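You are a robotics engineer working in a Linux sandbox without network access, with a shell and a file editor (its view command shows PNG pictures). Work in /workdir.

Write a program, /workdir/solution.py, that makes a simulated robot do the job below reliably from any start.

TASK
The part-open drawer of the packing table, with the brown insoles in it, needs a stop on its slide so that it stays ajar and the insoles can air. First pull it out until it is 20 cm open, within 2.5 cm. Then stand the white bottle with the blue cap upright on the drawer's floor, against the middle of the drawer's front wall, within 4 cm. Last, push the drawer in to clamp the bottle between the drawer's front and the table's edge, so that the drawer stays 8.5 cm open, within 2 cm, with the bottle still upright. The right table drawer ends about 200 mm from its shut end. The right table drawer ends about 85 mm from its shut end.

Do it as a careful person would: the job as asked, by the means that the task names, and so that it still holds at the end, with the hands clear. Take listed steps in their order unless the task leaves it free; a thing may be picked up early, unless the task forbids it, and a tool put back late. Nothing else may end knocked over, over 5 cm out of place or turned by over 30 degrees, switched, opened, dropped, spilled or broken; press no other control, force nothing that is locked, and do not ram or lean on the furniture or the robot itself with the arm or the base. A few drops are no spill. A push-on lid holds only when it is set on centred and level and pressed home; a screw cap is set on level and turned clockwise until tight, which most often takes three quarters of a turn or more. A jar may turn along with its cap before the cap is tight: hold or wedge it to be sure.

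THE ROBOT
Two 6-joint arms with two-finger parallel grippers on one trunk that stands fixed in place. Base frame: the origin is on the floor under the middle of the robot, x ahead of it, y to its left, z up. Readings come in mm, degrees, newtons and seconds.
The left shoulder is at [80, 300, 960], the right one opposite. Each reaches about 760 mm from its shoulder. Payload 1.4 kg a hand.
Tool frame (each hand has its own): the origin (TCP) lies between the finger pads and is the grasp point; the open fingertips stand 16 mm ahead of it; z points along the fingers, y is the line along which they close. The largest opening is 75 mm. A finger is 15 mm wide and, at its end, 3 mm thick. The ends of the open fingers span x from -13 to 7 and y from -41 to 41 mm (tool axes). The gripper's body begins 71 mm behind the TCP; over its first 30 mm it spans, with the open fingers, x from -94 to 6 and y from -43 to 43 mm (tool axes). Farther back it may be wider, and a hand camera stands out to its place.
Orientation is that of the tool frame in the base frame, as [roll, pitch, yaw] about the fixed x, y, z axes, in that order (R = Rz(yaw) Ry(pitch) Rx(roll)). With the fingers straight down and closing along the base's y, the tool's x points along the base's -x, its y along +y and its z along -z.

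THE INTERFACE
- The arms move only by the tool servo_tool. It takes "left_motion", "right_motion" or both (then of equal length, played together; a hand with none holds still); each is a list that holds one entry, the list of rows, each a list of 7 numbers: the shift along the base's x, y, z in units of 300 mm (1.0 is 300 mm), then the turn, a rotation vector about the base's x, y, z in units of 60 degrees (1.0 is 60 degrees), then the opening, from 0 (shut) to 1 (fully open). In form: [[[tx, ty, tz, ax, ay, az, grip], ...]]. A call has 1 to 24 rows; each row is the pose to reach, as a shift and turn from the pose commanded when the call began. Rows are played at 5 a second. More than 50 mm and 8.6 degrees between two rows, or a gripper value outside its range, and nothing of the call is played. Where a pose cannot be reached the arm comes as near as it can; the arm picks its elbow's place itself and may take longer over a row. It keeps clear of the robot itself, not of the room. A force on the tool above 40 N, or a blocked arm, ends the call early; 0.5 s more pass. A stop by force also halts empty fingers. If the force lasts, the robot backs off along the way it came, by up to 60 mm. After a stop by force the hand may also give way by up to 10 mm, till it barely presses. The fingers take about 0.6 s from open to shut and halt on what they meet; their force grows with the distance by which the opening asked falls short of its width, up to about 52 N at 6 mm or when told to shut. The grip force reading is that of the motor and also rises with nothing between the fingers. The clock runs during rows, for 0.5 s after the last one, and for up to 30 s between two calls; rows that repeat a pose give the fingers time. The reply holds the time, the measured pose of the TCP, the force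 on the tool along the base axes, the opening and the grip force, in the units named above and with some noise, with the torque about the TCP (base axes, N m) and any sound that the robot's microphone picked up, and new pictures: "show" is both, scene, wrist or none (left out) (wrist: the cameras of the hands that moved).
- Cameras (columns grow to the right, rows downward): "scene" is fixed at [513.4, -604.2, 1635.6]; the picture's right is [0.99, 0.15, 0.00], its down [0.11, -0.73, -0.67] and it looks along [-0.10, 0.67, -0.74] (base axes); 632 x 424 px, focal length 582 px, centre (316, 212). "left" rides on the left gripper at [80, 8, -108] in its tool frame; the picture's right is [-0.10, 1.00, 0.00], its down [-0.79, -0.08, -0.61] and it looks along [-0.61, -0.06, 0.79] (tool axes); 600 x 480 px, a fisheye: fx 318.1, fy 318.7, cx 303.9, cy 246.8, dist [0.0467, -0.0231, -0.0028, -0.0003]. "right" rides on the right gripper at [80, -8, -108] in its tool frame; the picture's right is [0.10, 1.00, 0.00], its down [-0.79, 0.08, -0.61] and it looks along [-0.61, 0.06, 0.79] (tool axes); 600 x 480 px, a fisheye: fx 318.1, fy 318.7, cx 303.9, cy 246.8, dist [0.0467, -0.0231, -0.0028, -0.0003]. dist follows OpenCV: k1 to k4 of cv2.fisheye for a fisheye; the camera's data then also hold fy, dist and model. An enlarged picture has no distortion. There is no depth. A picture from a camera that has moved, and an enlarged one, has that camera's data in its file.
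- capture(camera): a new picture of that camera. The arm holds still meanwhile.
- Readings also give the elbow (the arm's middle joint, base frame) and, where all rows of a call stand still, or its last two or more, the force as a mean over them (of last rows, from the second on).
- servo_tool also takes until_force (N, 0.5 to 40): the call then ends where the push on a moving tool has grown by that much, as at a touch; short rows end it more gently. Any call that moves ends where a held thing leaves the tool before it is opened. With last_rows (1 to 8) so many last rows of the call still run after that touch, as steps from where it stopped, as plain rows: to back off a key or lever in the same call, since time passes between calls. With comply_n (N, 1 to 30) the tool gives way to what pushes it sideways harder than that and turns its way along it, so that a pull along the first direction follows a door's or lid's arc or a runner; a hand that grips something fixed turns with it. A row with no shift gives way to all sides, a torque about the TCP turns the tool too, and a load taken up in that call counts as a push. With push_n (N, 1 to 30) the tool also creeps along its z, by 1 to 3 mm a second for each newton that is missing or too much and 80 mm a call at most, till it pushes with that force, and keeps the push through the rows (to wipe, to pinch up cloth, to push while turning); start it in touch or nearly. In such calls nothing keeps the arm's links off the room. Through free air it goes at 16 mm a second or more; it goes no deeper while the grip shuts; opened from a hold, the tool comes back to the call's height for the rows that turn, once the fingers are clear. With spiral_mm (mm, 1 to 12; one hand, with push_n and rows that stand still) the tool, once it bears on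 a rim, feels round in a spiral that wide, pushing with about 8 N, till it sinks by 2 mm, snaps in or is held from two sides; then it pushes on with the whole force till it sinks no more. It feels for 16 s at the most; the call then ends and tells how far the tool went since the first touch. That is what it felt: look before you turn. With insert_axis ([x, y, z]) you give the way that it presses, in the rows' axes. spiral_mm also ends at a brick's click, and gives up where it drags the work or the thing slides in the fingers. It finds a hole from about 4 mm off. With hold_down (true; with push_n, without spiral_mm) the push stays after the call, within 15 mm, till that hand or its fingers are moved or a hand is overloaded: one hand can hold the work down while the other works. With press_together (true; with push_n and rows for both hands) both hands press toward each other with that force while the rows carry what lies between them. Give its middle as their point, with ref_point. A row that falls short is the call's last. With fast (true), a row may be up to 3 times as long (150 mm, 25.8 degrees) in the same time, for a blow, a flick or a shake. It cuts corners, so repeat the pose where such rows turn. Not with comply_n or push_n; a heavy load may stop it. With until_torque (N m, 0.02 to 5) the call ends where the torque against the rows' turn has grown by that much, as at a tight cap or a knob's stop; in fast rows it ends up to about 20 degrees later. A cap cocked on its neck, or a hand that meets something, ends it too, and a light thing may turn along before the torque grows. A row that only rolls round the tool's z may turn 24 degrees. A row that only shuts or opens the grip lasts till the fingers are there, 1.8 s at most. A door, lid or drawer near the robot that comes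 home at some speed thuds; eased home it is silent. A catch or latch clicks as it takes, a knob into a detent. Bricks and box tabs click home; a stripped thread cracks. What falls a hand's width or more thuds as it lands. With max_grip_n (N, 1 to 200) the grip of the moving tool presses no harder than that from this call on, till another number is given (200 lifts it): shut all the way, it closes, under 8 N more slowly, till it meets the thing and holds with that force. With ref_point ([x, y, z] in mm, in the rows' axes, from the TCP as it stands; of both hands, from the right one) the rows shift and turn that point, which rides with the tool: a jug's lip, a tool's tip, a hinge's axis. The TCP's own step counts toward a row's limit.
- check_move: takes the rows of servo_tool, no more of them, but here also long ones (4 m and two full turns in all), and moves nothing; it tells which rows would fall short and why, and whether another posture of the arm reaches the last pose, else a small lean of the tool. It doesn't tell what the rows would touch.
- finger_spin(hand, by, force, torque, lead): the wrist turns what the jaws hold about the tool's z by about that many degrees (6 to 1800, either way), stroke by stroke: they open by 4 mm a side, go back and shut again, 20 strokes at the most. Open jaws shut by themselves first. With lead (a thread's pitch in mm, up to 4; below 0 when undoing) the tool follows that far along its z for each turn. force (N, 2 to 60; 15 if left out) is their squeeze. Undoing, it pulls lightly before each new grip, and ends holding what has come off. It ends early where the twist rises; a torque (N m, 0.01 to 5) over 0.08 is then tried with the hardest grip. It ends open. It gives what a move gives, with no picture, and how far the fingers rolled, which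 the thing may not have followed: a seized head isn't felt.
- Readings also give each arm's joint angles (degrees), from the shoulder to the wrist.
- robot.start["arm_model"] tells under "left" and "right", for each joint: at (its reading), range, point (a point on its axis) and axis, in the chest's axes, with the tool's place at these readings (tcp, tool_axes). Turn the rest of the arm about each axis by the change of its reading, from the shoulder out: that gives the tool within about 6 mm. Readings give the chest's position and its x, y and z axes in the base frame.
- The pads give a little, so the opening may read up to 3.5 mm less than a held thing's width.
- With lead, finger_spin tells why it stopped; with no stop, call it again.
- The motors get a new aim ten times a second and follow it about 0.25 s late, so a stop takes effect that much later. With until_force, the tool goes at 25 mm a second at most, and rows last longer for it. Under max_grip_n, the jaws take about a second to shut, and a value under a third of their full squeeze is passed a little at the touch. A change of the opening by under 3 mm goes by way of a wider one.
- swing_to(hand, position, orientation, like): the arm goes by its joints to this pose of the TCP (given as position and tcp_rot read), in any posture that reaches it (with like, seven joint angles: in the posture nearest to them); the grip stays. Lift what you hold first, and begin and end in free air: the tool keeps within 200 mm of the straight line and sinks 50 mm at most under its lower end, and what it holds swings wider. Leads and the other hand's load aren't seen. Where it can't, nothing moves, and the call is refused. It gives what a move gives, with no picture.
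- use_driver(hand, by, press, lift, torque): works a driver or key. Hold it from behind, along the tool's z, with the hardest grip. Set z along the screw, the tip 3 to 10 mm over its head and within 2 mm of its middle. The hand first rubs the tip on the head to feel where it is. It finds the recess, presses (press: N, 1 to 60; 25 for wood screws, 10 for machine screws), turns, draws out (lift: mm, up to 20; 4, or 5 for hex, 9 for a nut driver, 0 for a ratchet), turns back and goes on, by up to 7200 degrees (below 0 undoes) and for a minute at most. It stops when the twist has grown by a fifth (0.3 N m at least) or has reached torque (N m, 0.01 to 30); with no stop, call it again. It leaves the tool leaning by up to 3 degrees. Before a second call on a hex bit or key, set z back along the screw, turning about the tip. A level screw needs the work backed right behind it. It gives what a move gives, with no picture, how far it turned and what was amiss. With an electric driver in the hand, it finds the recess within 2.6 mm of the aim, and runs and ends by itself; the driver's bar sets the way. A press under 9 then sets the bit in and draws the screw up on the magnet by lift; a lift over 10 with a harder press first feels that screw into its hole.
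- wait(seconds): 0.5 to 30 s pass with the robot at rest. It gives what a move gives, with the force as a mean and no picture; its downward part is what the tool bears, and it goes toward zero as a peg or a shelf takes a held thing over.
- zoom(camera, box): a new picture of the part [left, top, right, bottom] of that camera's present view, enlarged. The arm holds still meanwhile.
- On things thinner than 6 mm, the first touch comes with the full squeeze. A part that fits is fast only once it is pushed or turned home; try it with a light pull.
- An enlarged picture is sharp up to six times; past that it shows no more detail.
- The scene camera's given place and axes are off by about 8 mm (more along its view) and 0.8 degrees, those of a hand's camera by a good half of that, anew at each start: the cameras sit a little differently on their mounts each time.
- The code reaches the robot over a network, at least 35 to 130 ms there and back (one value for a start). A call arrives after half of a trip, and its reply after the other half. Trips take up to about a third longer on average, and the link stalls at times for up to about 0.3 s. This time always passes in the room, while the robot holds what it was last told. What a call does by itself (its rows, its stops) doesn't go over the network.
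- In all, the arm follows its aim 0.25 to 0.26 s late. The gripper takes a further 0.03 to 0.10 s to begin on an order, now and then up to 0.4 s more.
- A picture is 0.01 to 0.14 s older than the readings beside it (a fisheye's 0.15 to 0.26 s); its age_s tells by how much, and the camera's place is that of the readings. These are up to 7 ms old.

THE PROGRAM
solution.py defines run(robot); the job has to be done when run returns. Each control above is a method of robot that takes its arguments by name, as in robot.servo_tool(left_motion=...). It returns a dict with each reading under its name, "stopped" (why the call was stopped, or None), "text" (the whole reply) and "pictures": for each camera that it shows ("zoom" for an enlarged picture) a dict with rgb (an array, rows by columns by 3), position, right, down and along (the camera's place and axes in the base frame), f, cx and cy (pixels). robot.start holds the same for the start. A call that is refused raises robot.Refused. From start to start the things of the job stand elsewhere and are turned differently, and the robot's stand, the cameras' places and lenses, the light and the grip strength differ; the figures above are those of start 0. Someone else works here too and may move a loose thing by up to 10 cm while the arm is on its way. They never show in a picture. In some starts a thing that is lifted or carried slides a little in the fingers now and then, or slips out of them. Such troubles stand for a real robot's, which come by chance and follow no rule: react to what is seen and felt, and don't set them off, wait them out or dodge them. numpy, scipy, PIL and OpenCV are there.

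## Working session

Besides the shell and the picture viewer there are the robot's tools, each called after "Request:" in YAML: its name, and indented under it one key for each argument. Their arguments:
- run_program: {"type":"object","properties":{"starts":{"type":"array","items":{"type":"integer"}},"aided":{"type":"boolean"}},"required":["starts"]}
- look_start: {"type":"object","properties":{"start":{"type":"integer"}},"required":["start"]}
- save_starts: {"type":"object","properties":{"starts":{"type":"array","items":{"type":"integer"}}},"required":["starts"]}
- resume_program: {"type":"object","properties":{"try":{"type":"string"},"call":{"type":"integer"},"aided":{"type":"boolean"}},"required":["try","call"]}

Start 0 reads:
time: 0.0
left_position: [393.9, 299.5, 891.6]
left_tcp_rot: [-179.6, -0.8, 179.8]
left_ft_force: [-0.9, -0.2, 0.4]
left_wrist_torque: [-0.04, 0.0, -0.01]
left_finger_gap: 74.9
left_grip_force: 0.0
left_joint angles: [-0.1, 26.4, 0.0, 92.3, 62.1, 89.6, -0.3]
left_elbow: [196.9, 299.7, 1196.0]
right_position: [393.9, -301.9, 884.7]
right_tcp_rot: [-179.7, -0.7, -179.9]
right_ft_force: [-1.2, -0.3, 0.4]
right_wrist_torque: [-0.02, 0.0, 0.01]
right_finger_gap: 74.9
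right_grip_force: 0.0
right_joint angles: [-0.1, 26.8, 0.0, 93.3, 60.6, 90.3, -0.2]
right_elbow: [199.0, -300.1, 1196.1]
chest position: [-0.1, -0.1, 959.8]
chest axes: [[1.0, 0.0, 0.0], [0.0, 1.0, 0.0], [0.0, 0.0, 1.0]]
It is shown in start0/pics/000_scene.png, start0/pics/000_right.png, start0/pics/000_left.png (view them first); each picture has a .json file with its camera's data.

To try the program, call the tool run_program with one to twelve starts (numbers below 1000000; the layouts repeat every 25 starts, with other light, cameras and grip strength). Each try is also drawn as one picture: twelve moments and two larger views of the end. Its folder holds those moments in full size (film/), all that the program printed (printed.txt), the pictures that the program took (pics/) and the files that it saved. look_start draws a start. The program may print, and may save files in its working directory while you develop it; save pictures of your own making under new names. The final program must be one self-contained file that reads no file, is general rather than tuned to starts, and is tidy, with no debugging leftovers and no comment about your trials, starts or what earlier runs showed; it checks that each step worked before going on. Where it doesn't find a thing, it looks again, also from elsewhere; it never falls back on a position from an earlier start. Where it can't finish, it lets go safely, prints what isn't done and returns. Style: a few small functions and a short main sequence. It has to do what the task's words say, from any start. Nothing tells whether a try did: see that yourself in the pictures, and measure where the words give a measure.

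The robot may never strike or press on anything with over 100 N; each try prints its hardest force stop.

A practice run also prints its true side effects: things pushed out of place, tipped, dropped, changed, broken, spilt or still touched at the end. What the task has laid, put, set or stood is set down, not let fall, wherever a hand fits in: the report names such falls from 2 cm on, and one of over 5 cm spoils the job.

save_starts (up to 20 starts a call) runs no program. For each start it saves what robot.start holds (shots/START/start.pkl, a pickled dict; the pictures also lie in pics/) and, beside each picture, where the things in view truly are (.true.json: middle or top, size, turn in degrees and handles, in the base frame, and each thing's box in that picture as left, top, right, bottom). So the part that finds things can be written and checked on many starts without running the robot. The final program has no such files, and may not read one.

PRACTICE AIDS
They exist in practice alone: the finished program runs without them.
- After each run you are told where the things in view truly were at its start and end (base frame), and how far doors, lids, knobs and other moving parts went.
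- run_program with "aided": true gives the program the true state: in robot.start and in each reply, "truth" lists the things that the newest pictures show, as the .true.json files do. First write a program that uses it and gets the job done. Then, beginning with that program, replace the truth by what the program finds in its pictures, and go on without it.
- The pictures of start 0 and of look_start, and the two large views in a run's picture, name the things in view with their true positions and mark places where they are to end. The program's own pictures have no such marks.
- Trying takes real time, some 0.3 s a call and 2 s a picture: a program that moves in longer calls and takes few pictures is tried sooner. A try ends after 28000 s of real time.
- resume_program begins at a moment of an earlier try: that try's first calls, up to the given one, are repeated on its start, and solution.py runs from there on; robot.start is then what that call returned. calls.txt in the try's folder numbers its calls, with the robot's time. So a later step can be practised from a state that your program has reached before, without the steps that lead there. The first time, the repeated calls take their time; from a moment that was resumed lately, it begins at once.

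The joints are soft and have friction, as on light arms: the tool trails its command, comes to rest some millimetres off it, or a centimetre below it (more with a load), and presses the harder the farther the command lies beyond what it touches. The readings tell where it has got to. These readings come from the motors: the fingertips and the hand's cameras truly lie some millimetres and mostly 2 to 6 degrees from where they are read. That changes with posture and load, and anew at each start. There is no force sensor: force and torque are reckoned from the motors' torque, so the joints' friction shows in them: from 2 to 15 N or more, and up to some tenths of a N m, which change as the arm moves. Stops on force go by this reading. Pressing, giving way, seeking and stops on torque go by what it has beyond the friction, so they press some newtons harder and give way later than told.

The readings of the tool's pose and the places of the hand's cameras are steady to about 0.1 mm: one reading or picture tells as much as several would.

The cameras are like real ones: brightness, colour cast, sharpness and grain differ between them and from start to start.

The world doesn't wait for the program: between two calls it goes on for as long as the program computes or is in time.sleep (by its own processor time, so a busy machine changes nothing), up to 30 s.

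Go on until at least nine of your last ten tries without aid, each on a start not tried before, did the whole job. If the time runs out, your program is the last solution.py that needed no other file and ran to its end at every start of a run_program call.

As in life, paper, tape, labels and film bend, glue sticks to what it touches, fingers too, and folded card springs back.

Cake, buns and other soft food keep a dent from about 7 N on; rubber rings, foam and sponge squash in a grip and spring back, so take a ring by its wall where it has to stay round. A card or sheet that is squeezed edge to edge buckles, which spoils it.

```bash
cd /workdir; ls -laR . | head -50; for f in start0/pics/*.json; do echo $f; cat $f; echo; done; nproc; python3 -V
```

```text
.:
total 16
drwxr-xr-x  4 agent agent 4096 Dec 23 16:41 .
drwxr-xr-x 22 root  root  4096 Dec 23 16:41 ..
drwxr-xr-x  2 agent agent 4096 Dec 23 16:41 pics
drwxr-xr-x  3 agent agent 4096 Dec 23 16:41 start0

./pics:
total 8
drwxr-xr-x 2 agent agent 4096 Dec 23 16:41 .
drwxr-xr-x 4 agent agent 4096 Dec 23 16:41 ..

./start0:
total 12
drwxr-xr-x 3 agent agent 4096 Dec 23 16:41 .
drwxr-xr-x 4 agent agent 4096 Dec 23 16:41 ..
drwxr-xr-x 2 agent agent 4096 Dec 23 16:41 pics

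./start0/pics:
total 1100
drwxr-xr-x 2 agent agent   4096 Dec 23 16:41 .
drwxr-xr-x 3 agent agent   4096 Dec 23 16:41 ..
-rw-r--r-- 1 agent agent    275 Jan  1  1970 000_left.json
-rw-r--r-- 1 agent agent 336349 Jan  1  1970 000_left.png
-rw-r--r-- 1 agent agent    272 Jan  1  1970 000_right.json
-rw-r--r-- 1 agent agent 369194 Jan  1  1970 000_right.png
-rw-r--r-- 1 agent agent    193 Jan  1  1970 000_scene.json
-rw-r--r-- 1 agent agent 391961 Jan  1  1970 000_scene.png
start0/pics/000_left.json
{"position": [316.7, 308.8, 1000.4], "right": [0.101, 0.9949, -0.0065], "down": [0.7956, -0.0769, 0.6009], "along": [0.5973, -0.0658, -0.7993], "f": 318.1, "cx": 303.9, "cy": 246.8, "fy": 318.7, "dist": [0.0467, -0.0231, -0.0028, -0.0003], "model": "fisheye", "age_s": 0.171}
start0/pics/000_right.json
{"position": [316.2, -309.5, 993.6], "right": [-0.0999, 0.995, -0.003], "down": [0.7951, 0.0816, 0.6009], "along": [0.5981, 0.0577, -0.7993], "f": 318.1, "cx": 303.9, "cy": 246.8, "fy": 318.7, "dist": [0.0467, -0.0231, -0.0028, -0.0003], "model": "fisheye", "age_s": 0.21}
start0/pics/000_scene.json
{"position": [513.4, -604.2, 1635.6], "right": [0.988, 0.1546, 0.0], "down": [0.1143, -0.73, -0.6738], "along": [-0.1042, 0.6657, -0.7389], "f": 582.5, "cx": 316.0, "cy": 212.0, "age_s": 0.078}
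2
Python 3.13.15
```

View /workdir/start0/pics/000_scene.png

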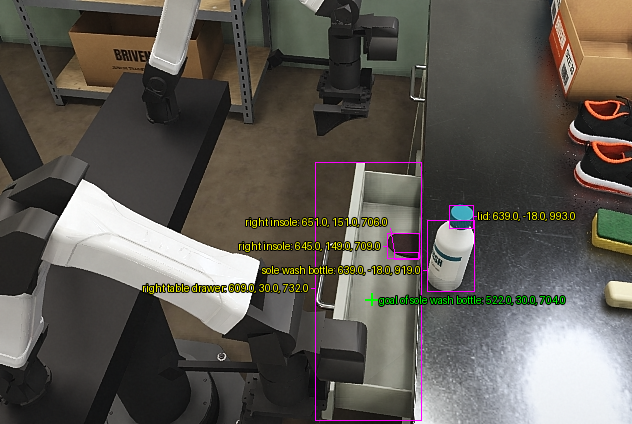

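View /workdir/start0/pics/000_right.png

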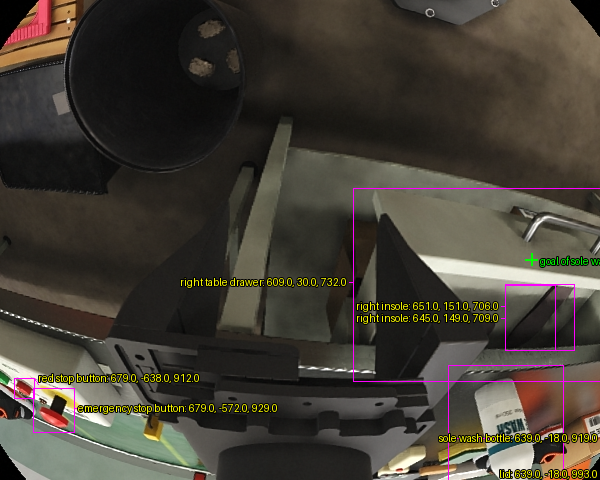

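View /workdir/start0/pics/000_left.png

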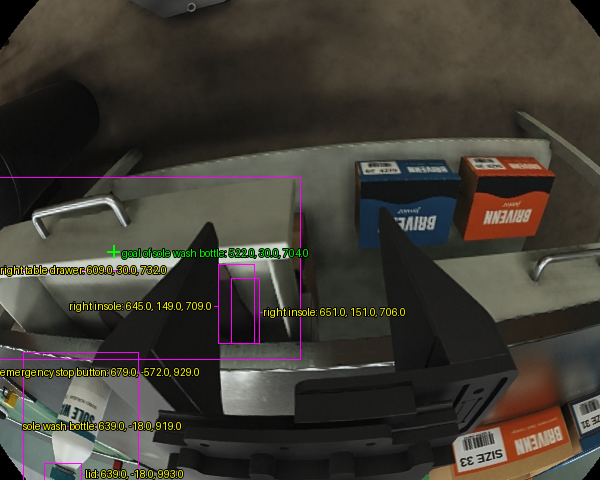

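Request:
save_starts:
  starts: [0,1,2,3,4,5,6,7,8,9,10,11,12,13,14,15,16,17,18,19]

```text
shots/0: start.pkl, pics/000_scene.true.json, pics/000_right.true.json, pics/000_left.true.json
shots/1: start.pkl, pics/000_scene.true.json, pics/000_right.true.json, pics/000_left.true.json
shots/2: start.pkl, pics/000_scene.true.json, pics/000_right.true.json, pics/000_left.true.json
shots/3: start.pkl, pics/000_scene.true.json, pics/000_right.true.json, pics/000_left.true.json
shots/4: start.pkl, pics/000_scene.true.json, pics/000_right.true.json, pics/000_left.true.json
shots/5: start.pkl, pics/000_scene.true.json, pics/000_right.true.json, pics/000_left.true.json
shots/6: start.pkl, pics/000_scene.true.json, pics/000_right.true.json, pics/000_left.true.json
shots/7: start.pkl, pics/000_scene.true.json, pics/000_right.true.json, pics/000_left.true.json
shots/8: start.pkl, pics/000_scene.true.json, pics/000_right.true.json, pics/000_left.true.json
shots/9: start.pkl, pics/000_scene.true.json, pics/000_right.true.json, pics/000_left.true.json
shots/10: start.pkl, pics/000_scene.true.json, pics/000_right.true.json, pics/000_left.true.json
shots/11: start.pkl, pics/000_scene.true.json, pics/000_right.true.json, pics/000_left.true.json
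shots/12: start.pkl, pics/000_scene.true.json, pics/000_right.true.json, pics/000_left.true.json
shots/13: start.pkl, pics/000_scene.true.json, pics/000_right.true.json, pics/000_left.true.json
shots/14: start.pkl, pics/000_scene.true.json, pics/000_right.true.json, pics/000_left.true.json
shots/15: start.pkl, pics/000_scene.true.json, pics/000_right.true.json, pics/000_left.true.json
shots/16: start.pkl, pics/000_scene.true.json, pics/000_right.true.json, pics/000_left.true.json
shots/17: start.pkl, pics/000_scene.true.json, pics/000_right.true.json, pics/000_left.true.json
shots/18: start.pkl, pics/000_scene.true.json, pics/000_right.true.json, pics/000_left.true.json
shots/19: start.pkl, pics/000_scene.true.json, pics/000_right.true.json, pics/000_left.true.json
```

Request:
look_start:
  start: 1

```text
time: 0.0
left_position: [397.6, 300.7, 885.3]
left_tcp_rot: [-179.6, 0.2, 180.0]
left_ft_force: [-0.1, -0.5, 0.4]
left_wrist_torque: [-0.03, 0.02, -0.01]
left_finger_gap: 75.1
left_grip_force: 0.1
left_joint angles: [-0.3, 26.7, 0.0, 93.3, 59.9, 89.6, -0.3]
left_elbow: [197.9, 300.9, 1196.1]
right_position: [396.5, -298.5, 884.2]
right_tcp_rot: [179.8, -0.1, -179.6]
right_ft_force: [0.1, 0.3, -0.1]
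right_wrist_torque: [-0.03, -0.01, -0.02]
right_finger_gap: 75.1
right_grip_force: 0.2
right_joint angles: [0.2, 26.8, 0.0, 93.3, 60.0, 89.8, -0.2]
right_elbow: [198.9, -299.9, 1196.0]
chest position: [-0.1, 0.1, 959.9]
chest axes: [[1.0, 0.0, 0.0], [0.0, 1.0, 0.0], [0.0, 0.0, 1.0]]
pictures: runs/002_start1/pics/000_scene.png, runs/002_start1/pics/000_right.png, runs/002_start1/pics/000_left.png
```

```bash
cd /workdir; ls shots/0 shots/0/pics; for c in scene left right; do cat shots/0/pics/000_$c.true.json; echo; done; python3 -c "
import pickle
s=pickle.load(open('shots/0/start.pkl','rb'))
for k,v in s.items():
    if k=='pictures':
        for c,p in v.items(): print(c,{a:(b if a!='rgb' else b.shape) for a,b in p.items()})
    else: print(k,':',v)
"
```

```text
shots/0:
pics
start.pkl

shots/0/pics:
000_left.json
000_left.png
000_left.true.json
000_right.json
000_right.png
000_right.true.json
000_scene.json
000_scene.png
000_scene.true.json
{"time_s": 0.0, "things": [{"name": "right table drawer", "centre": [609.0, 30.0, 732.0], "handles": [[432.0, 30.0, 745.0]], "moves": "slides", "axis": [-1.0, 0.0, 0.0], "now": 140.0, "shut_open": [0.0, 340.0], "box": [315, 162, 421, 420]}, {"name": "sole wash bottle", "centre": [639.0, -18.0, 919.0], "size": [56.0, 56.0, 158.0], "yaw": -101.0, "tilt": 0, "foot_top_z": [840.0, 998.0], "box": [427, 220, 474, 291]}, {"name": "right insole", "centre": [645.0, 149.0, 709.0], "size": [72.0, 198.0, 4.0], "yaw": -92.0, "tilt": 0, "foot_top_z": [707.0, 711.0], "box": [387, 233, 419, 258]}, {"name": "right insole", "centre": [651.0, 151.0, 706.0], "size": [72.0, 198.0, 4.0], "yaw": -89.0, "tilt": 0, "foot_top_z": [704.0, 707.0], "box": [394, 252, 418, 259]}, {"name": "lid", "centre": [639.0, -18.0, 993.0], "size": [32.0, 32.0, 16.0], "yaw":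 -101.0, "tilt": 0, "foot_top_z": [985.0, 1001.0], "box": [449, 205, 473, 228]}, {"name": "emergency stop button", "centre": [679.0, -572.0, 929.0], "handles": [[679.0, -572.0, 934.0]], "moves": "slides", "axis": [0.0, 0.0, -1.0], "now": 0.0, "shut_open": [0.0, 8.0]}, {"name": "red stop button", "centre": [679.0, -638.0, 912.0], "handles": [[679.0, -638.0, 918.0]], "moves": "slides", "axis": [0.0, 0.0, -1.0], "now": -0.0, "shut_open": [0.0, 4.0]}]}
{"time_s": 0.0, "things": [{"name": "right table drawer", "centre": [609.0, 30.0, 732.0], "handles": [[432.0, 30.0, 745.0]], "moves": "slides", "axis": [-1.0, 0.0, 0.0], "now": 140.0, "shut_open": [0.0, 340.0], "box": [-31, 177, 300, 359]}, {"name": "sole wash bottle", "centre": [639.0, -18.0, 919.0], "size": [56.0, 56.0, 158.0], "yaw": -101.0, "tilt": 0, "foot_top_z": [840.0, 998.0], "box": [23, 352, 138, 497]}, {"name": "right insole", "centre": [645.0, 149.0, 709.0], "size": [72.0, 198.0, 4.0], "yaw": -92.0, "tilt": 0, "foot_top_z": [707.0, 711.0], "box": [218, 264, 254, 343]}, {"name": "right insole", "centre": [651.0, 151.0, 706.0], "size": [72.0, 198.0, 4.0], "yaw": -89.0, "tilt": 0, "foot_top_z": [704.0, 707.0], "box": [231, 278, 259, 343]}, {"name": "lid", "centre": [639.0, -18.0, 993.0], "size": [32.0, 32.0, 16.0], "yaw": -101.0, "tilt": 0, "foot_top_z": [985.0, 1001.0], "box": [44, 463, 81, 491]}, {"name": "emergency stop button", "centre": [679.0, -572.0, 929.0], "handles": [[679.0, -572.0, 934.0]], "moves": "slides", "axis": [0.0, 0.0, -1.0], "now": 0.0, "shut_open": [0.0, 8.0], "box": [-48, 371, -44, 378]}, {"name": "red stop button", "centre": [679.0, -638.0, 912.0], "handles": [[679.0, -638.0, 918.0]], "moves": "slides", "axis": [0.0, 0.0, -1.0], "now": -0.0, "shut_open": [0.0, 4.0]}]}
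{"time_s": 0.0, "things": [{"name": "right table drawer", "centre": [609.0, 30.0, 732.0], "handles": [[432.0, 30.0, 745.0]], "moves": "slides", "axis": [-1.0, 0.0, 0.0], "now": 140.0, "shut_open": [0.0, 340.0], "box": [353, 188, 659, 381]}, {"name": "sole wash bottle", "centre": [639.0, -18.0, 919.0], "size": [56.0, 56.0, 158.0], "yaw": -101.0, "tilt": 0, "foot_top_z": [840.0, 998.0], "box": [448, 365, 563, 510]}, {"name": "right insole", "centre": [645.0, 149.0, 709.0], "size": [72.0, 198.0, 4.0], "yaw": -92.0, "tilt": 0, "foot_top_z": [707.0, 711.0], "box": [505, 284, 574, 350]}, {"name": "right insole", "centre": [651.0, 151.0, 706.0], "size": [72.0, 198.0, 4.0], "yaw": -89.0, "tilt": 0, "foot_top_z": [704.0, 707.0], "box": [505, 285, 555, 350]}, {"name": "lid", "centre": [639.0, -18.0, 993.0], "size": [32.0, 32.0, 16.0], "yaw": -101.0, "tilt": 0, "foot_top_z": [985.0, 1001.0], "box": [500, 481, 539, 509]}, {"name": "emergency stop button", "centre": [679.0, -572.0, 929.0], "handles": [[679.0, -572.0, 934.0]], "moves": "slides", "axis": [0.0, 0.0, -1.0], "now": 0.0, "shut_open": [0.0, 8.0], "box": [33, 388, 74, 432]}, {"name": "red stop button", "centre": [679.0, -638.0, 912.0], "handles": [[679.0, -638.0, 918.0]], "moves": "slides", "axis": [0.0, 0.0, -1.0], "now": -0.0, "shut_open": [0.0, 4.0], "box": [14, 378, 34, 398]}]}
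stopped : None
text : time: 0.0
left_position: [393.9, 299.5, 891.6]
left_tcp_rot: [-179.6, -0.8, 179.8]
left_ft_force: [-0.9, -0.2, 0.4]
left_wrist_torque: [-0.04, 0.0, -0.01]
left_finger_gap: 74.9
left_grip_force: 0.0
left_joint angles: [-0.1, 26.4, 0.0, 92.3, 62.1, 89.6, -0.3]
left_elbow: [196.9, 299.7, 1196.0]
right_position: [393.9, -301.9, 884.7]
right_tcp_rot: [-179.7, -0.7, -179.9]
right_ft_force: [-1.2, -0.3, 0.4]
right_wrist_torque: [-0.02, 0.0, 0.01]
right_finger_gap: 74.9
right_grip_force: 0.0
right_joint angles: [-0.1, 26.8, 0.0, 93.3, 60.6, 90.3, -0.2]
right_elbow: [199.0, -300.1, 1196.1]
chest position: [-0.1, -0.1, 959.8]
chest axes: [[1.0, 0.0, 0.0], [0.0, 1.0, 0.0], [0.0, 0.0, 1.0]]
time : 0.0
left_position : [393.9, 299.5, 891.6]
left_tcp_rot : [-179.6, -0.8, 179.8]
left_ft_force : [-0.9, -0.2, 0.4]
left_wrist_torque : [-0.04, 0.0, -0.01]
left_finger_gap : 74.9
left_grip_force : 0.0
left_joint angles : [-0.1, 26.4, 0.0, 92.3, 62.1, 89.6, -0.3]
left_elbow : [196.9, 299.7, 1196.0]
right_position : [393.9, -301.9, 884.7]
right_tcp_rot : [-179.7, -0.7, -179.9]
right_ft_force : [-1.2, -0.3, 0.4]
right_wrist_torque : [-0.02, 0.0, 0.01]
right_finger_gap : 74.9
right_grip_force : 0.0
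right_joint angles : [-0.1, 26.8, 0.0, 93.3, 60.6, 90.3, -0.2]
right_elbow : [199.0, -300.1, 1196.1]
chest position : [-0.1, -0.1, 959.8]
chest axes : [[1.0, 0.0, 0.0], [0.0, 1.0, 0.0], [0.0, 0.0, 1.0]]
scene {'position': array([ 513.4, -604.2, 1635.6]), 'right': array([0.988 , 0.1546, 0.    ]), 'down': array([ 0.1143, -0.73  , -0.6738]), 'along': array([-0.1042,  0.6657, -0.7389]), 'f': 582.5, 'cx': 316.0, 'cy': 212.0, 'age_s': 0.078, 'rgb': (424, 632, 3)}
right {'position': array([ 316.2, -309.5,  993.6]), 'right': array([-0.0999,  0.995 , -0.003 ]), 'down': array([0.7951, 0.0816, 0.6009]), 'along': array([ 0.5981,  0.0577, -0.7993]), 'f': 318.1, 'cx': 303.9, 'cy': 246.8, 'fy': 318.7, 'dist': array([ 0.0467, -0.0231, -0.0028, -0.0003]), 'model': 'fisheye', 'age_s': 0.21, 'rgb': (480, 600, 3)}
left {'position': array([ 316.7,  308.8, 1000.4]), 'right': array([ 0.101 ,  0.9949, -0.0065]), 'down': array([ 0.7956, -0.0769,  0.6009]), 'along': array([ 0.5973, -0.0658, -0.7993]), 'f': 318.1, 'cx': 303.9, 'cy': 246.8, 'fy': 318.7, 'dist': array([ 0.0467, -0.0231, -0.0028, -0.0003]), 'model': 'fisheye', 'age_s': 0.171, 'rgb': (480, 600, 3)}
arm_model : {'left': {'at': [-0.08, 26.41, 0.0, 92.29, 62.09, 89.62, -0.32], 'range': [[-148.0, 173.0], [-88.0, 118.0], [0.0, 0.0], [2.0, 175.0], [-88.0, 88.0], [2.0, 178.0], [-118.0, 118.0]], 'point': [[60.0, 300.0, -40.9], [80.0, 300.0, 0.0], [80.0, 300.0, 0.0], [197.4, 300.2, 236.4], [441.1, 300.5, 171.4], [479.6, 300.6, 96.9], [439.6, 300.3, 62.1]], 'axis': [[0.0, 0.0, -1.0], [-0.0014, 1.0, 0.0], [0.0, 0.0, 0.0], [-0.0014, 1.0, 0.0], [-0.0014, 1.0, 0.0], [0.9999, 0.0014, -0.0137], [0.0137, 0.0066, 0.9999]], 'slides': [False, False, False, False, False, False, False], 'tcp': [393.9, 299.6, -68.3], 'tool_axes': [[-0.9999, 0.0041, 0.0137],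 [0.004, 1.0, -0.0067], [-0.0137, -0.0066, -0.9999]]}, 'right': {'at': [-0.11, 26.81, 0.0, 93.35, 60.58, 90.34, -0.24], 'range': [[-148.0, 173.0], [-88.0, 118.0], [0.0, 0.0], [2.0, 175.0], [-88.0, 88.0], [2.0, 178.0], [-118.0, 118.0]], 'point': [[60.0, -300.0, -40.9], [80.0, -300.0, 0.0], [80.0, -300.0, 0.0], [199.1, -300.2, 235.6], [441.1, -300.7, 164.4], [479.6, -300.8, 89.9], [439.6, -300.9, 55.1]], 'axis': [[0.0, 0.0, 1.0], [0.0019, 1.0, 0.0], [0.0, 0.0, 0.0], [0.0019, 1.0, 0.0], [0.0019, 1.0, 0.0], [-0.9999, 0.0019, 0.0129], [-0.0129, -0.0058, -0.9999]], 'slides': [False, False, False, False, False, False, False], 'tcp': [394.0, -301.8, -75.3], 'tool_axes': [[-0.9999, -0.0023, 0.0129], [-0.0024, 1.0, -0.0058], [-0.0129, -0.0058, -0.9999]]}}
```

Request:
save_starts:
  starts: [20,21,22,23,24]

```text
shots/20: start.pkl, pics/000_scene.true.json, pics/000_right.true.json, pics/000_left.true.json
shots/21: start.pkl, pics/000_scene.true.json, pics/000_right.true.json, pics/000_left.true.json
shots/22: start.pkl, pics/000_scene.true.json, pics/000_right.true.json, pics/000_left.true.json
shots/23: start.pkl, pics/000_scene.true.json, pics/000_right.true.json, pics/000_left.true.json
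shots/24: start.pkl, pics/000_scene.true.json, pics/000_right.true.json, pics/000_left.true.json
```

```bash
cd /workdir; cat > tab.py <<'E'
import json,pickle,numpy as np
from PIL import Image, ImageDraw
for s in range(25):
    t=json.load(open(f'shots/{s}/pics/000_scene.true.json'))['things']
    st=pickle.load(open(f'shots/{s}/start.pkl','rb'))
    o=[]
    for x in t:
        if 'drawer' in x['name']: o.append(f"{x['name']} c{x['centre']} h{x['handles']} ax{x['axis']} now{x['now']} {x['shut_open']}")
        elif 'bottle' in x['name']: o.append(f"B{x['centre']} {x['size']} {x['foot_top_z']}")
        elif 'insole' in x['name']: o.append(f"I{x['centre']}")
        elif x['name'] not in('lid','emergency stop button','red stop button'): o.append(x['name']+str(x.get('centre')))
    p=st['pictures']['scene']
    print(s,' | '.join(o),'cam',p['position'],p['f'],st['chest position'], st['left_position'], st['right_position'])
for k in range(0,25,9):
    im=Image.new('RGB',(632*3,424*3))
    for i,s in enumerate(range(k,min(k+9,25))):
        a=Image.fromarray(pickle.load(open(f'shots/{s}/start.pkl','rb'))['pictures']['scene']['rgb'])
        ImageDraw.Draw(a).text((5,5),str(s),fill='yellow')
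        im.paste(a,((i%3)*632,(i//3)*424))
    im.save(f'pics/sheet{k}.png')
E
python3 tab.py
```

```text
0 right table drawer c[609.0, 30.0, 732.0] h[[432.0, 30.0, 745.0]] ax[-1.0, 0.0, 0.0] now140.0 [0.0, 340.0] | B[639.0, -18.0, 919.0] [56.0, 56.0, 158.0] [840.0, 998.0] | I[645.0, 149.0, 709.0] | I[651.0, 151.0, 706.0] cam [ 513.4 -604.2 1635.6] 582.5 [-0.1, -0.1, 959.8] [393.9, 299.5, 891.6] [393.9, -301.9, 884.7]
1 right table drawer c[609.0, -20.0, 732.0] h[[432.0, -20.0, 745.0]] ax[-1.0, 0.0, 0.0] now140.0 [0.0, 340.0] | B[638.0, -59.0, 919.0] [56.0, 56.0, 158.0] [840.0, 998.0] | I[645.0, 99.0, 709.0] | I[651.0, 101.0, 706.0] | I[752.0, -129.0, 706.0] cam [1074.7  956.7 1588.1] 582.5 [-0.1, 0.1, 959.9] [397.6, 300.7, 885.3] [396.5, -298.5, 884.2]
2 right table drawer c[609.0, 80.0, 732.0] h[[432.0, 80.0, 745.0]] ax[-1.0, 0.0, 0.0] now140.0 [0.0, 340.0] | B[661.0, 36.0, 919.0] [56.0, 56.0, 158.0] [840.0, 998.0] | I[645.0, 199.0, 709.0] | I[651.0, 201.0, 706.0] | green start button[679.0, -636.0, 912.0] cam [ 996.6 -528.4 1471.6] 582.5 [-0.1, 0.2, 960.0] [397.6, 299.8, 884.6] [393.9, -300.1, 884.6]Traceback (most recent call last):
  File "/workdir/tab.py", line 8, in <module>
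    if 'drawer' in x['name']: o.append(f"{x['name']} c{x['centre']} h{x['handles']} ax{x['axis']} now{x['now']} {x['shut_open']}")
                                                       ~^^^^^^^^^^
KeyError: 'centre'
```

```bash
cd /workdir; cat shots/3/pics/000_scene.true.json; cat > tab.py <<'E'
import json,pickle,numpy as np
from PIL import Image, ImageDraw
for s in range(25):
    t=json.load(open(f'shots/{s}/pics/000_scene.true.json'))['things']
    st=pickle.load(open(f'shots/{s}/start.pkl','rb'))
    o=[]
    for x in t:
        if 'drawer' in x['name']: o.append(f"{x['name']} c{x.get('centre')} h{x.get('handles')} ax{x.get('axis')} now{x.get('now')}")
        elif 'bottle' in x['name']: o.append(f"B{x.get('centre')} {x.get('size')} {x.get('foot_top_z')}")
        elif 'insole' in x['name']: o.append(f"I{x.get('centre')}")
        elif x['name'] not in('lid','emergency stop button','red stop button'): o.append(x['name']+str(x.get('centre')))
    p=st['pictures']['scene']
    print(s,' | '.join(o),'cam',p['position'],p['f'])
for k in range(0,25,9):
    im=Image.new('RGB',(632*3,424*3))
    for i,s in enumerate(range(k,min(k+9,25))):
        a=Image.fromarray(pickle.load(open(f'shots/{s}/start.pkl','rb'))['pictures']['scene']['rgb'])
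        ImageDraw.Draw(a).text((5,5),str(s),fill='yellow')
        im.paste(a,((i%3)*632,(i//3)*424))
    im.save(f'pics/sheet{k}.png')
E
python3 tab.py
```

```text
{"time_s": 0.0, "things": [{"name": "right table drawer", "centre": [659.0, 80.0, 732.0], "handles": [[482.0, 80.0, 745.0]], "moves": "slides", "axis": [-1.0, 0.0, 0.0], "now": 140.0, "shut_open": [0.0, 340.0], "box": [316, 203, 425, 424]}, {"name": "sole wash bottle", "centre": [701.0, 23.0, 919.0], "size": [56.0, 56.0, 158.0], "yaw": -157.0, "tilt": 0, "foot_top_z": [840.0, 998.0], "box": [435, 243, 481, 322]}, {"name": "inside of the right drawer", "top": [733.0, 80.0, 704.0], "size": [440.0, 360.0], "yaw": -90.0}, {"name": "right insole", "centre": [695.0, 199.0, 709.0], "size": [72.0, 198.0, 4.0], "yaw": -92.0, "tilt": 0, "foot_top_z": [707.0, 711.0], "box": [391, 273, 420, 296]}, {"name": "right insole", "centre": [701.0, 201.0, 706.0], "size": [72.0, 198.0, 4.0], "yaw": -89.0, "tilt": 0, "foot_top_z": [704.0, 707.0]}, {"name": "emergency stop button", "centre": [729.0, -522.0, 929.0], "handles": [[729.0, -522.0, 934.0]], "moves": "slides", "axis": [0.0, 0.0, -1.0], "now": 0.0, "shut_open": [0.0, 8.0]}, {"name": "lid", "centre": [701.0, 23.0, 993.0], "size": [32.0, 32.0, 16.0], "yaw": -157.0, "tilt": 0, "foot_top_z": [985.0, 1001.0], "box": [455, 227, 479, 250]}, {"name": "red stop button", "centre": [729.0, -588.0, 912.0], "handles": [[729.0, -588.0, 918.0]], "moves": "slides", "axis": [0.0, 0.0, -1.0], "now": -0.0, "shut_open": [0.0, 4.0]}]}0 right table drawer c[609.0, 30.0, 732.0] h[[432.0, 30.0, 745.0]] ax[-1.0, 0.0, 0.0] now140.0 | B[639.0, -18.0, 919.0] [56.0, 56.0, 158.0] [840.0, 998.0] | I[645.0, 149.0, 709.0] | I[651.0, 151.0, 706.0] cam [ 513.4 -604.2 1635.6] 582.5
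1 right table drawer c[609.0, -20.0, 732.0] h[[432.0, -20.0, 745.0]] ax[-1.0, 0.0, 0.0] now140.0 | B[638.0, -59.0, 919.0] [56.0, 56.0, 158.0] [840.0, 998.0] | I[645.0, 99.0, 709.0] | I[651.0, 101.0, 706.0] | I[752.0, -129.0, 706.0] cam [1074.7  956.7 1588.1] 582.5
2 right table drawer c[609.0, 80.0, 732.0] h[[432.0, 80.0, 745.0]] ax[-1.0, 0.0, 0.0] now140.0 | B[661.0, 36.0, 919.0] [56.0, 56.0, 158.0] [840.0, 998.0] | I[645.0, 199.0, 709.0] | I[651.0, 201.0, 706.0] | green start button[679.0, -636.0, 912.0] cam [ 996.6 -528.4 1471.6] 582.5
3 right table drawer c[659.0, 80.0, 732.0] h[[482.0, 80.0, 745.0]] ax[-1.0, 0.0, 0.0] now140.0 | B[701.0, 23.0, 919.0] [56.0, 56.0, 158.0] [840.0, 998.0] | inside of the right drawer cNone hNone axNone nowNone | I[695.0, 199.0, 709.0] | I[701.0, 201.0, 706.0] cam [ 610.6 -654.9 1559. ] 582.5
4 right table drawer c[609.0, 30.0, 732.0] h[[432.0, 30.0, 745.0]] ax[-1.0, 0.0, 0.0] now140.0 | B[661.0, -30.0, 919.0] [56.0, 56.0, 158.0] [840.0, 998.0] | inside of the right drawer cNone hNone axNone nowNone | I[645.0, 149.0, 709.0] | I[651.0, 151.0, 706.0] cam [ 892.1 -633.  1477.2] 582.5
5 right table drawer c[659.0, 30.0, 732.0] h[[482.0, 30.0, 745.0]] ax[-1.0, 0.0, 0.0] now140.0 | B[694.0, 12.0, 919.0] [56.0, 56.0, 158.0] [840.0, 998.0] | inside of the right drawer cNone hNone axNone nowNone | I[695.0, 149.0, 709.0] | I[701.0, 151.0, 706.0] cam [ 799.7 -678.6 1507.8] 582.5
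6 right table drawer c[609.0, 30.0, 732.0] h[[432.0, 30.0, 745.0]] ax[-1.0, 0.0, 0.0] now140.0 | B[666.0, -31.0, 919.0] [56.0, 56.0, 158.0] [840.0, 998.0] | I[645.0, 149.0, 709.0] | I[651.0, 151.0, 706.0] cam [ 914.1  613.6 1481.4] 582.5
7 right table drawer c[659.0, 80.0, 732.0] h[[482.0, 80.0, 745.0]] ax[-1.0, 0.0, 0.0] now140.0 | B[692.0, 19.0, 919.0] [56.0, 56.0, 158.0] [840.0, 998.0] | inside of the right drawer cNone hNone axNone nowNone | I[695.0, 199.0, 709.0] | I[701.0, 201.0, 706.0] cam [1128.7  398.9 1501.5] 582.5
8 right table drawer c[659.0, 30.0, 732.0] h[[482.0, 30.0, 745.0]] ax[-1.0, 0.0, 0.0] now140.0 | B[717.0, -8.0, 919.0] [56.0, 56.0, 158.0] [840.0, 998.0] | I[695.0, 149.0, 709.0] | I[701.0, 151.0, 706.0] cam [1244.   741.  1695.4] 582.5
9 right table drawer c[609.0, 30.0, 732.0] h[[432.0, 30.0, 745.0]] ax[-1.0, 0.0, 0.0] now140.0 | B[659.0, -21.0, 919.0] [56.0, 56.0, 158.0] [840.0, 998.0] | inside of the right drawer cNone hNone axNone nowNone | I[645.0, 149.0, 709.0] | I[651.0, 151.0, 706.0] cam [ 885.1  564.4 1552.2] 582.5
10 right table drawer c[609.0, 80.0, 732.0] h[[432.0, 80.0, 745.0]] ax[-1.0, 0.0, 0.0] now140.0 | B[647.0, 13.0, 919.0] [56.0, 56.0, 158.0] [840.0, 998.0] | inside of the right drawer cNone hNone axNone nowNone | I[645.0, 199.0, 709.0] | I[651.0, 201.0, 706.0] | green start button[679.0, -636.0, 912.0] cam [1033.8 -484.  1476.7] 582.5
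11 right table drawer c[609.0, 30.0, 732.0] h[[432.0, 30.0, 745.0]] ax[-1.0, 0.0, 0.0] now140.0 | B[645.0, -5.0, 919.0] [56.0, 56.0, 158.0] [840.0, 998.0] | inside of the right drawer cNone hNone axNone nowNone | I[645.0, 149.0, 709.0] | I[651.0, 151.0, 706.0] cam [ 982.   524.6 1520.5] 582.5
12 right table drawer c[609.0, 30.0, 732.0] h[[432.0, 30.0, 745.0]] ax[-1.0, 0.0, 0.0] now140.0 | B[666.0, -41.0, 919.0] [56.0, 56.0, 158.0] [840.0, 998.0] | I[645.0, 149.0, 709.0] | I[651.0, 151.0, 706.0] cam [1038.9 -567.2 1416.7] 582.5
13 right table drawer c[659.0, 30.0, 732.0] h[[482.0, 30.0, 745.0]] ax[-1.0, 0.0, 0.0] now140.0 | B[708.0, -46.0, 919.0] [56.0, 56.0, 158.0] [840.0, 998.0] | I[695.0, 149.0, 709.0] | I[701.0, 151.0, 706.0] cam [1060.9  592.  1418.2] 582.5
14 right table drawer c[609.0, 80.0, 732.0] h[[432.0, 80.0, 745.0]] ax[-1.0, 0.0, 0.0] now140.0 | B[660.0, 27.0, 919.0] [56.0, 56.0, 158.0] [840.0, 998.0] | inside of the right drawer cNone hNone axNone nowNone | I[645.0, 199.0, 709.0] | I[651.0, 201.0, 706.0] | green start button[679.0, -636.0, 912.0] cam [ 427.5 -576.2 1632.8] 582.5
15 right table drawer c[559.0, 30.0, 732.0] h[[382.0, 30.0, 745.0]] ax[-1.0, 0.0, 0.0] now140.0 | B[616.0, -17.0, 919.0] [56.0, 56.0, 158.0] [840.0, 998.0] | inside of the right drawer cNone hNone axNone nowNone | I[595.0, 149.0, 709.0] | I[601.0, 151.0, 706.0] | I[702.0, -79.0, 706.0] | I[708.0, 39.0, 706.0] cam [ 955.3  561.  1459.3] 582.5
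16 right table drawer c[659.0, 30.0, 732.0] h[[482.0, 30.0, 745.0]] ax[-1.0, 0.0, 0.0] now140.0 | B[708.0, -18.0, 919.0] [56.0, 56.0, 158.0] [840.0, 998.0] | I[695.0, 149.0, 709.0] | I[701.0, 151.0, 706.0] cam [ 777.1  715.6 1470.9] 563.0
17 right table drawer c[609.0, -20.0, 732.0] h[[432.0, -20.0, 745.0]] ax[-1.0, 0.0, 0.0] now140.0 | B[660.0, -42.0, 919.0] [56.0, 56.0, 158.0] [840.0, 998.0] | I[645.0, 99.0, 709.0] | I[651.0, 101.0, 706.0] | I[752.0, -129.0, 706.0] cam [1156.4  806.8 1701.5] 582.5
18 right table drawer c[609.0, 30.0, 732.0] h[[432.0, 30.0, 745.0]] ax[-1.0, 0.0, 0.0] now140.0 | B[658.0, -17.0, 919.0] [56.0, 56.0, 158.0] [840.0, 998.0] | I[645.0, 149.0, 709.0] | I[651.0, 151.0, 706.0] cam [ 946.5 -937.5 1668. ] 582.5
19 right table drawer c[609.0, 30.0, 732.0] h[[432.0, 30.0, 745.0]] ax[-1.0, 0.0, 0.0] now140.0 | B[654.0, -4.0, 919.0] [56.0, 56.0, 158.0] [840.0, 998.0] | inside of the right drawer cNone hNone axNone nowNone | I[645.0, 149.0, 709.0] | I[651.0, 151.0, 706.0] cam [ 744.3 -621.3 1572.5] 582.5
20 right table drawer c[609.0, 30.0, 732.0] h[[432.0, 30.0, 745.0]] ax[-1.0, 0.0, 0.0] now140.0 | B[648.0, -11.0, 919.0] [56.0, 56.0, 158.0] [840.0, 998.0] | inside of the right drawer cNone hNone axNone nowNone | I[645.0, 149.0, 709.0] | I[651.0, 151.0, 706.0] cam [ 700.4  629.4 1580.1] 582.5
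21 right table drawer c[609.0, -20.0, 732.0] h[[432.0, -20.0, 745.0]] ax[-1.0, 0.0, 0.0] now140.0 | B[656.0, -88.0, 919.0] [56.0, 56.0, 158.0] [840.0, 998.0] | I[645.0, 99.0, 709.0] | I[651.0, 101.0, 706.0] | I[752.0, -129.0, 706.0] cam [ 487.1  -99.8 1877.8] 582.5
22 right table drawer c[609.0, -20.0, 732.0] h[[432.0, -20.0, 745.0]] ax[-1.0, 0.0, 0.0] now140.0 | B[667.0, -52.0, 919.0] [56.0, 56.0, 158.0] [840.0, 998.0] | I[645.0, 99.0, 709.0] | I[651.0, 101.0, 706.0] | I[752.0, -129.0, 706.0] cam [1000.8 -638.7 1411.6] 582.5
23 right table drawer c[659.0, 80.0, 732.0] h[[482.0, 80.0, 745.0]] ax[-1.0, 0.0, 0.0] now140.0 | B[699.0, 29.0, 919.0] [56.0, 56.0, 158.0] [840.0, 998.0] | inside of the right drawer cNone hNone axNone nowNone | I[695.0, 199.0, 709.0] | I[701.0, 201.0, 706.0] cam [ 674.4 -621.5 1582.7] 582.5
24 right table drawer c[609.0, 30.0, 732.0] h[[432.0, 30.0, 745.0]] ax[-1.0, 0.0, 0.0] now140.0 | B[648.0, -42.0, 919.0] [56.0, 56.0, 158.0] [840.0, 998.0] | inside of the right drawer cNone hNone axNone nowNone | I[645.0, 149.0, 709.0] | I[651.0, 151.0, 706.0] cam [ 976.1 -573.8 1474.3] 582.5
```

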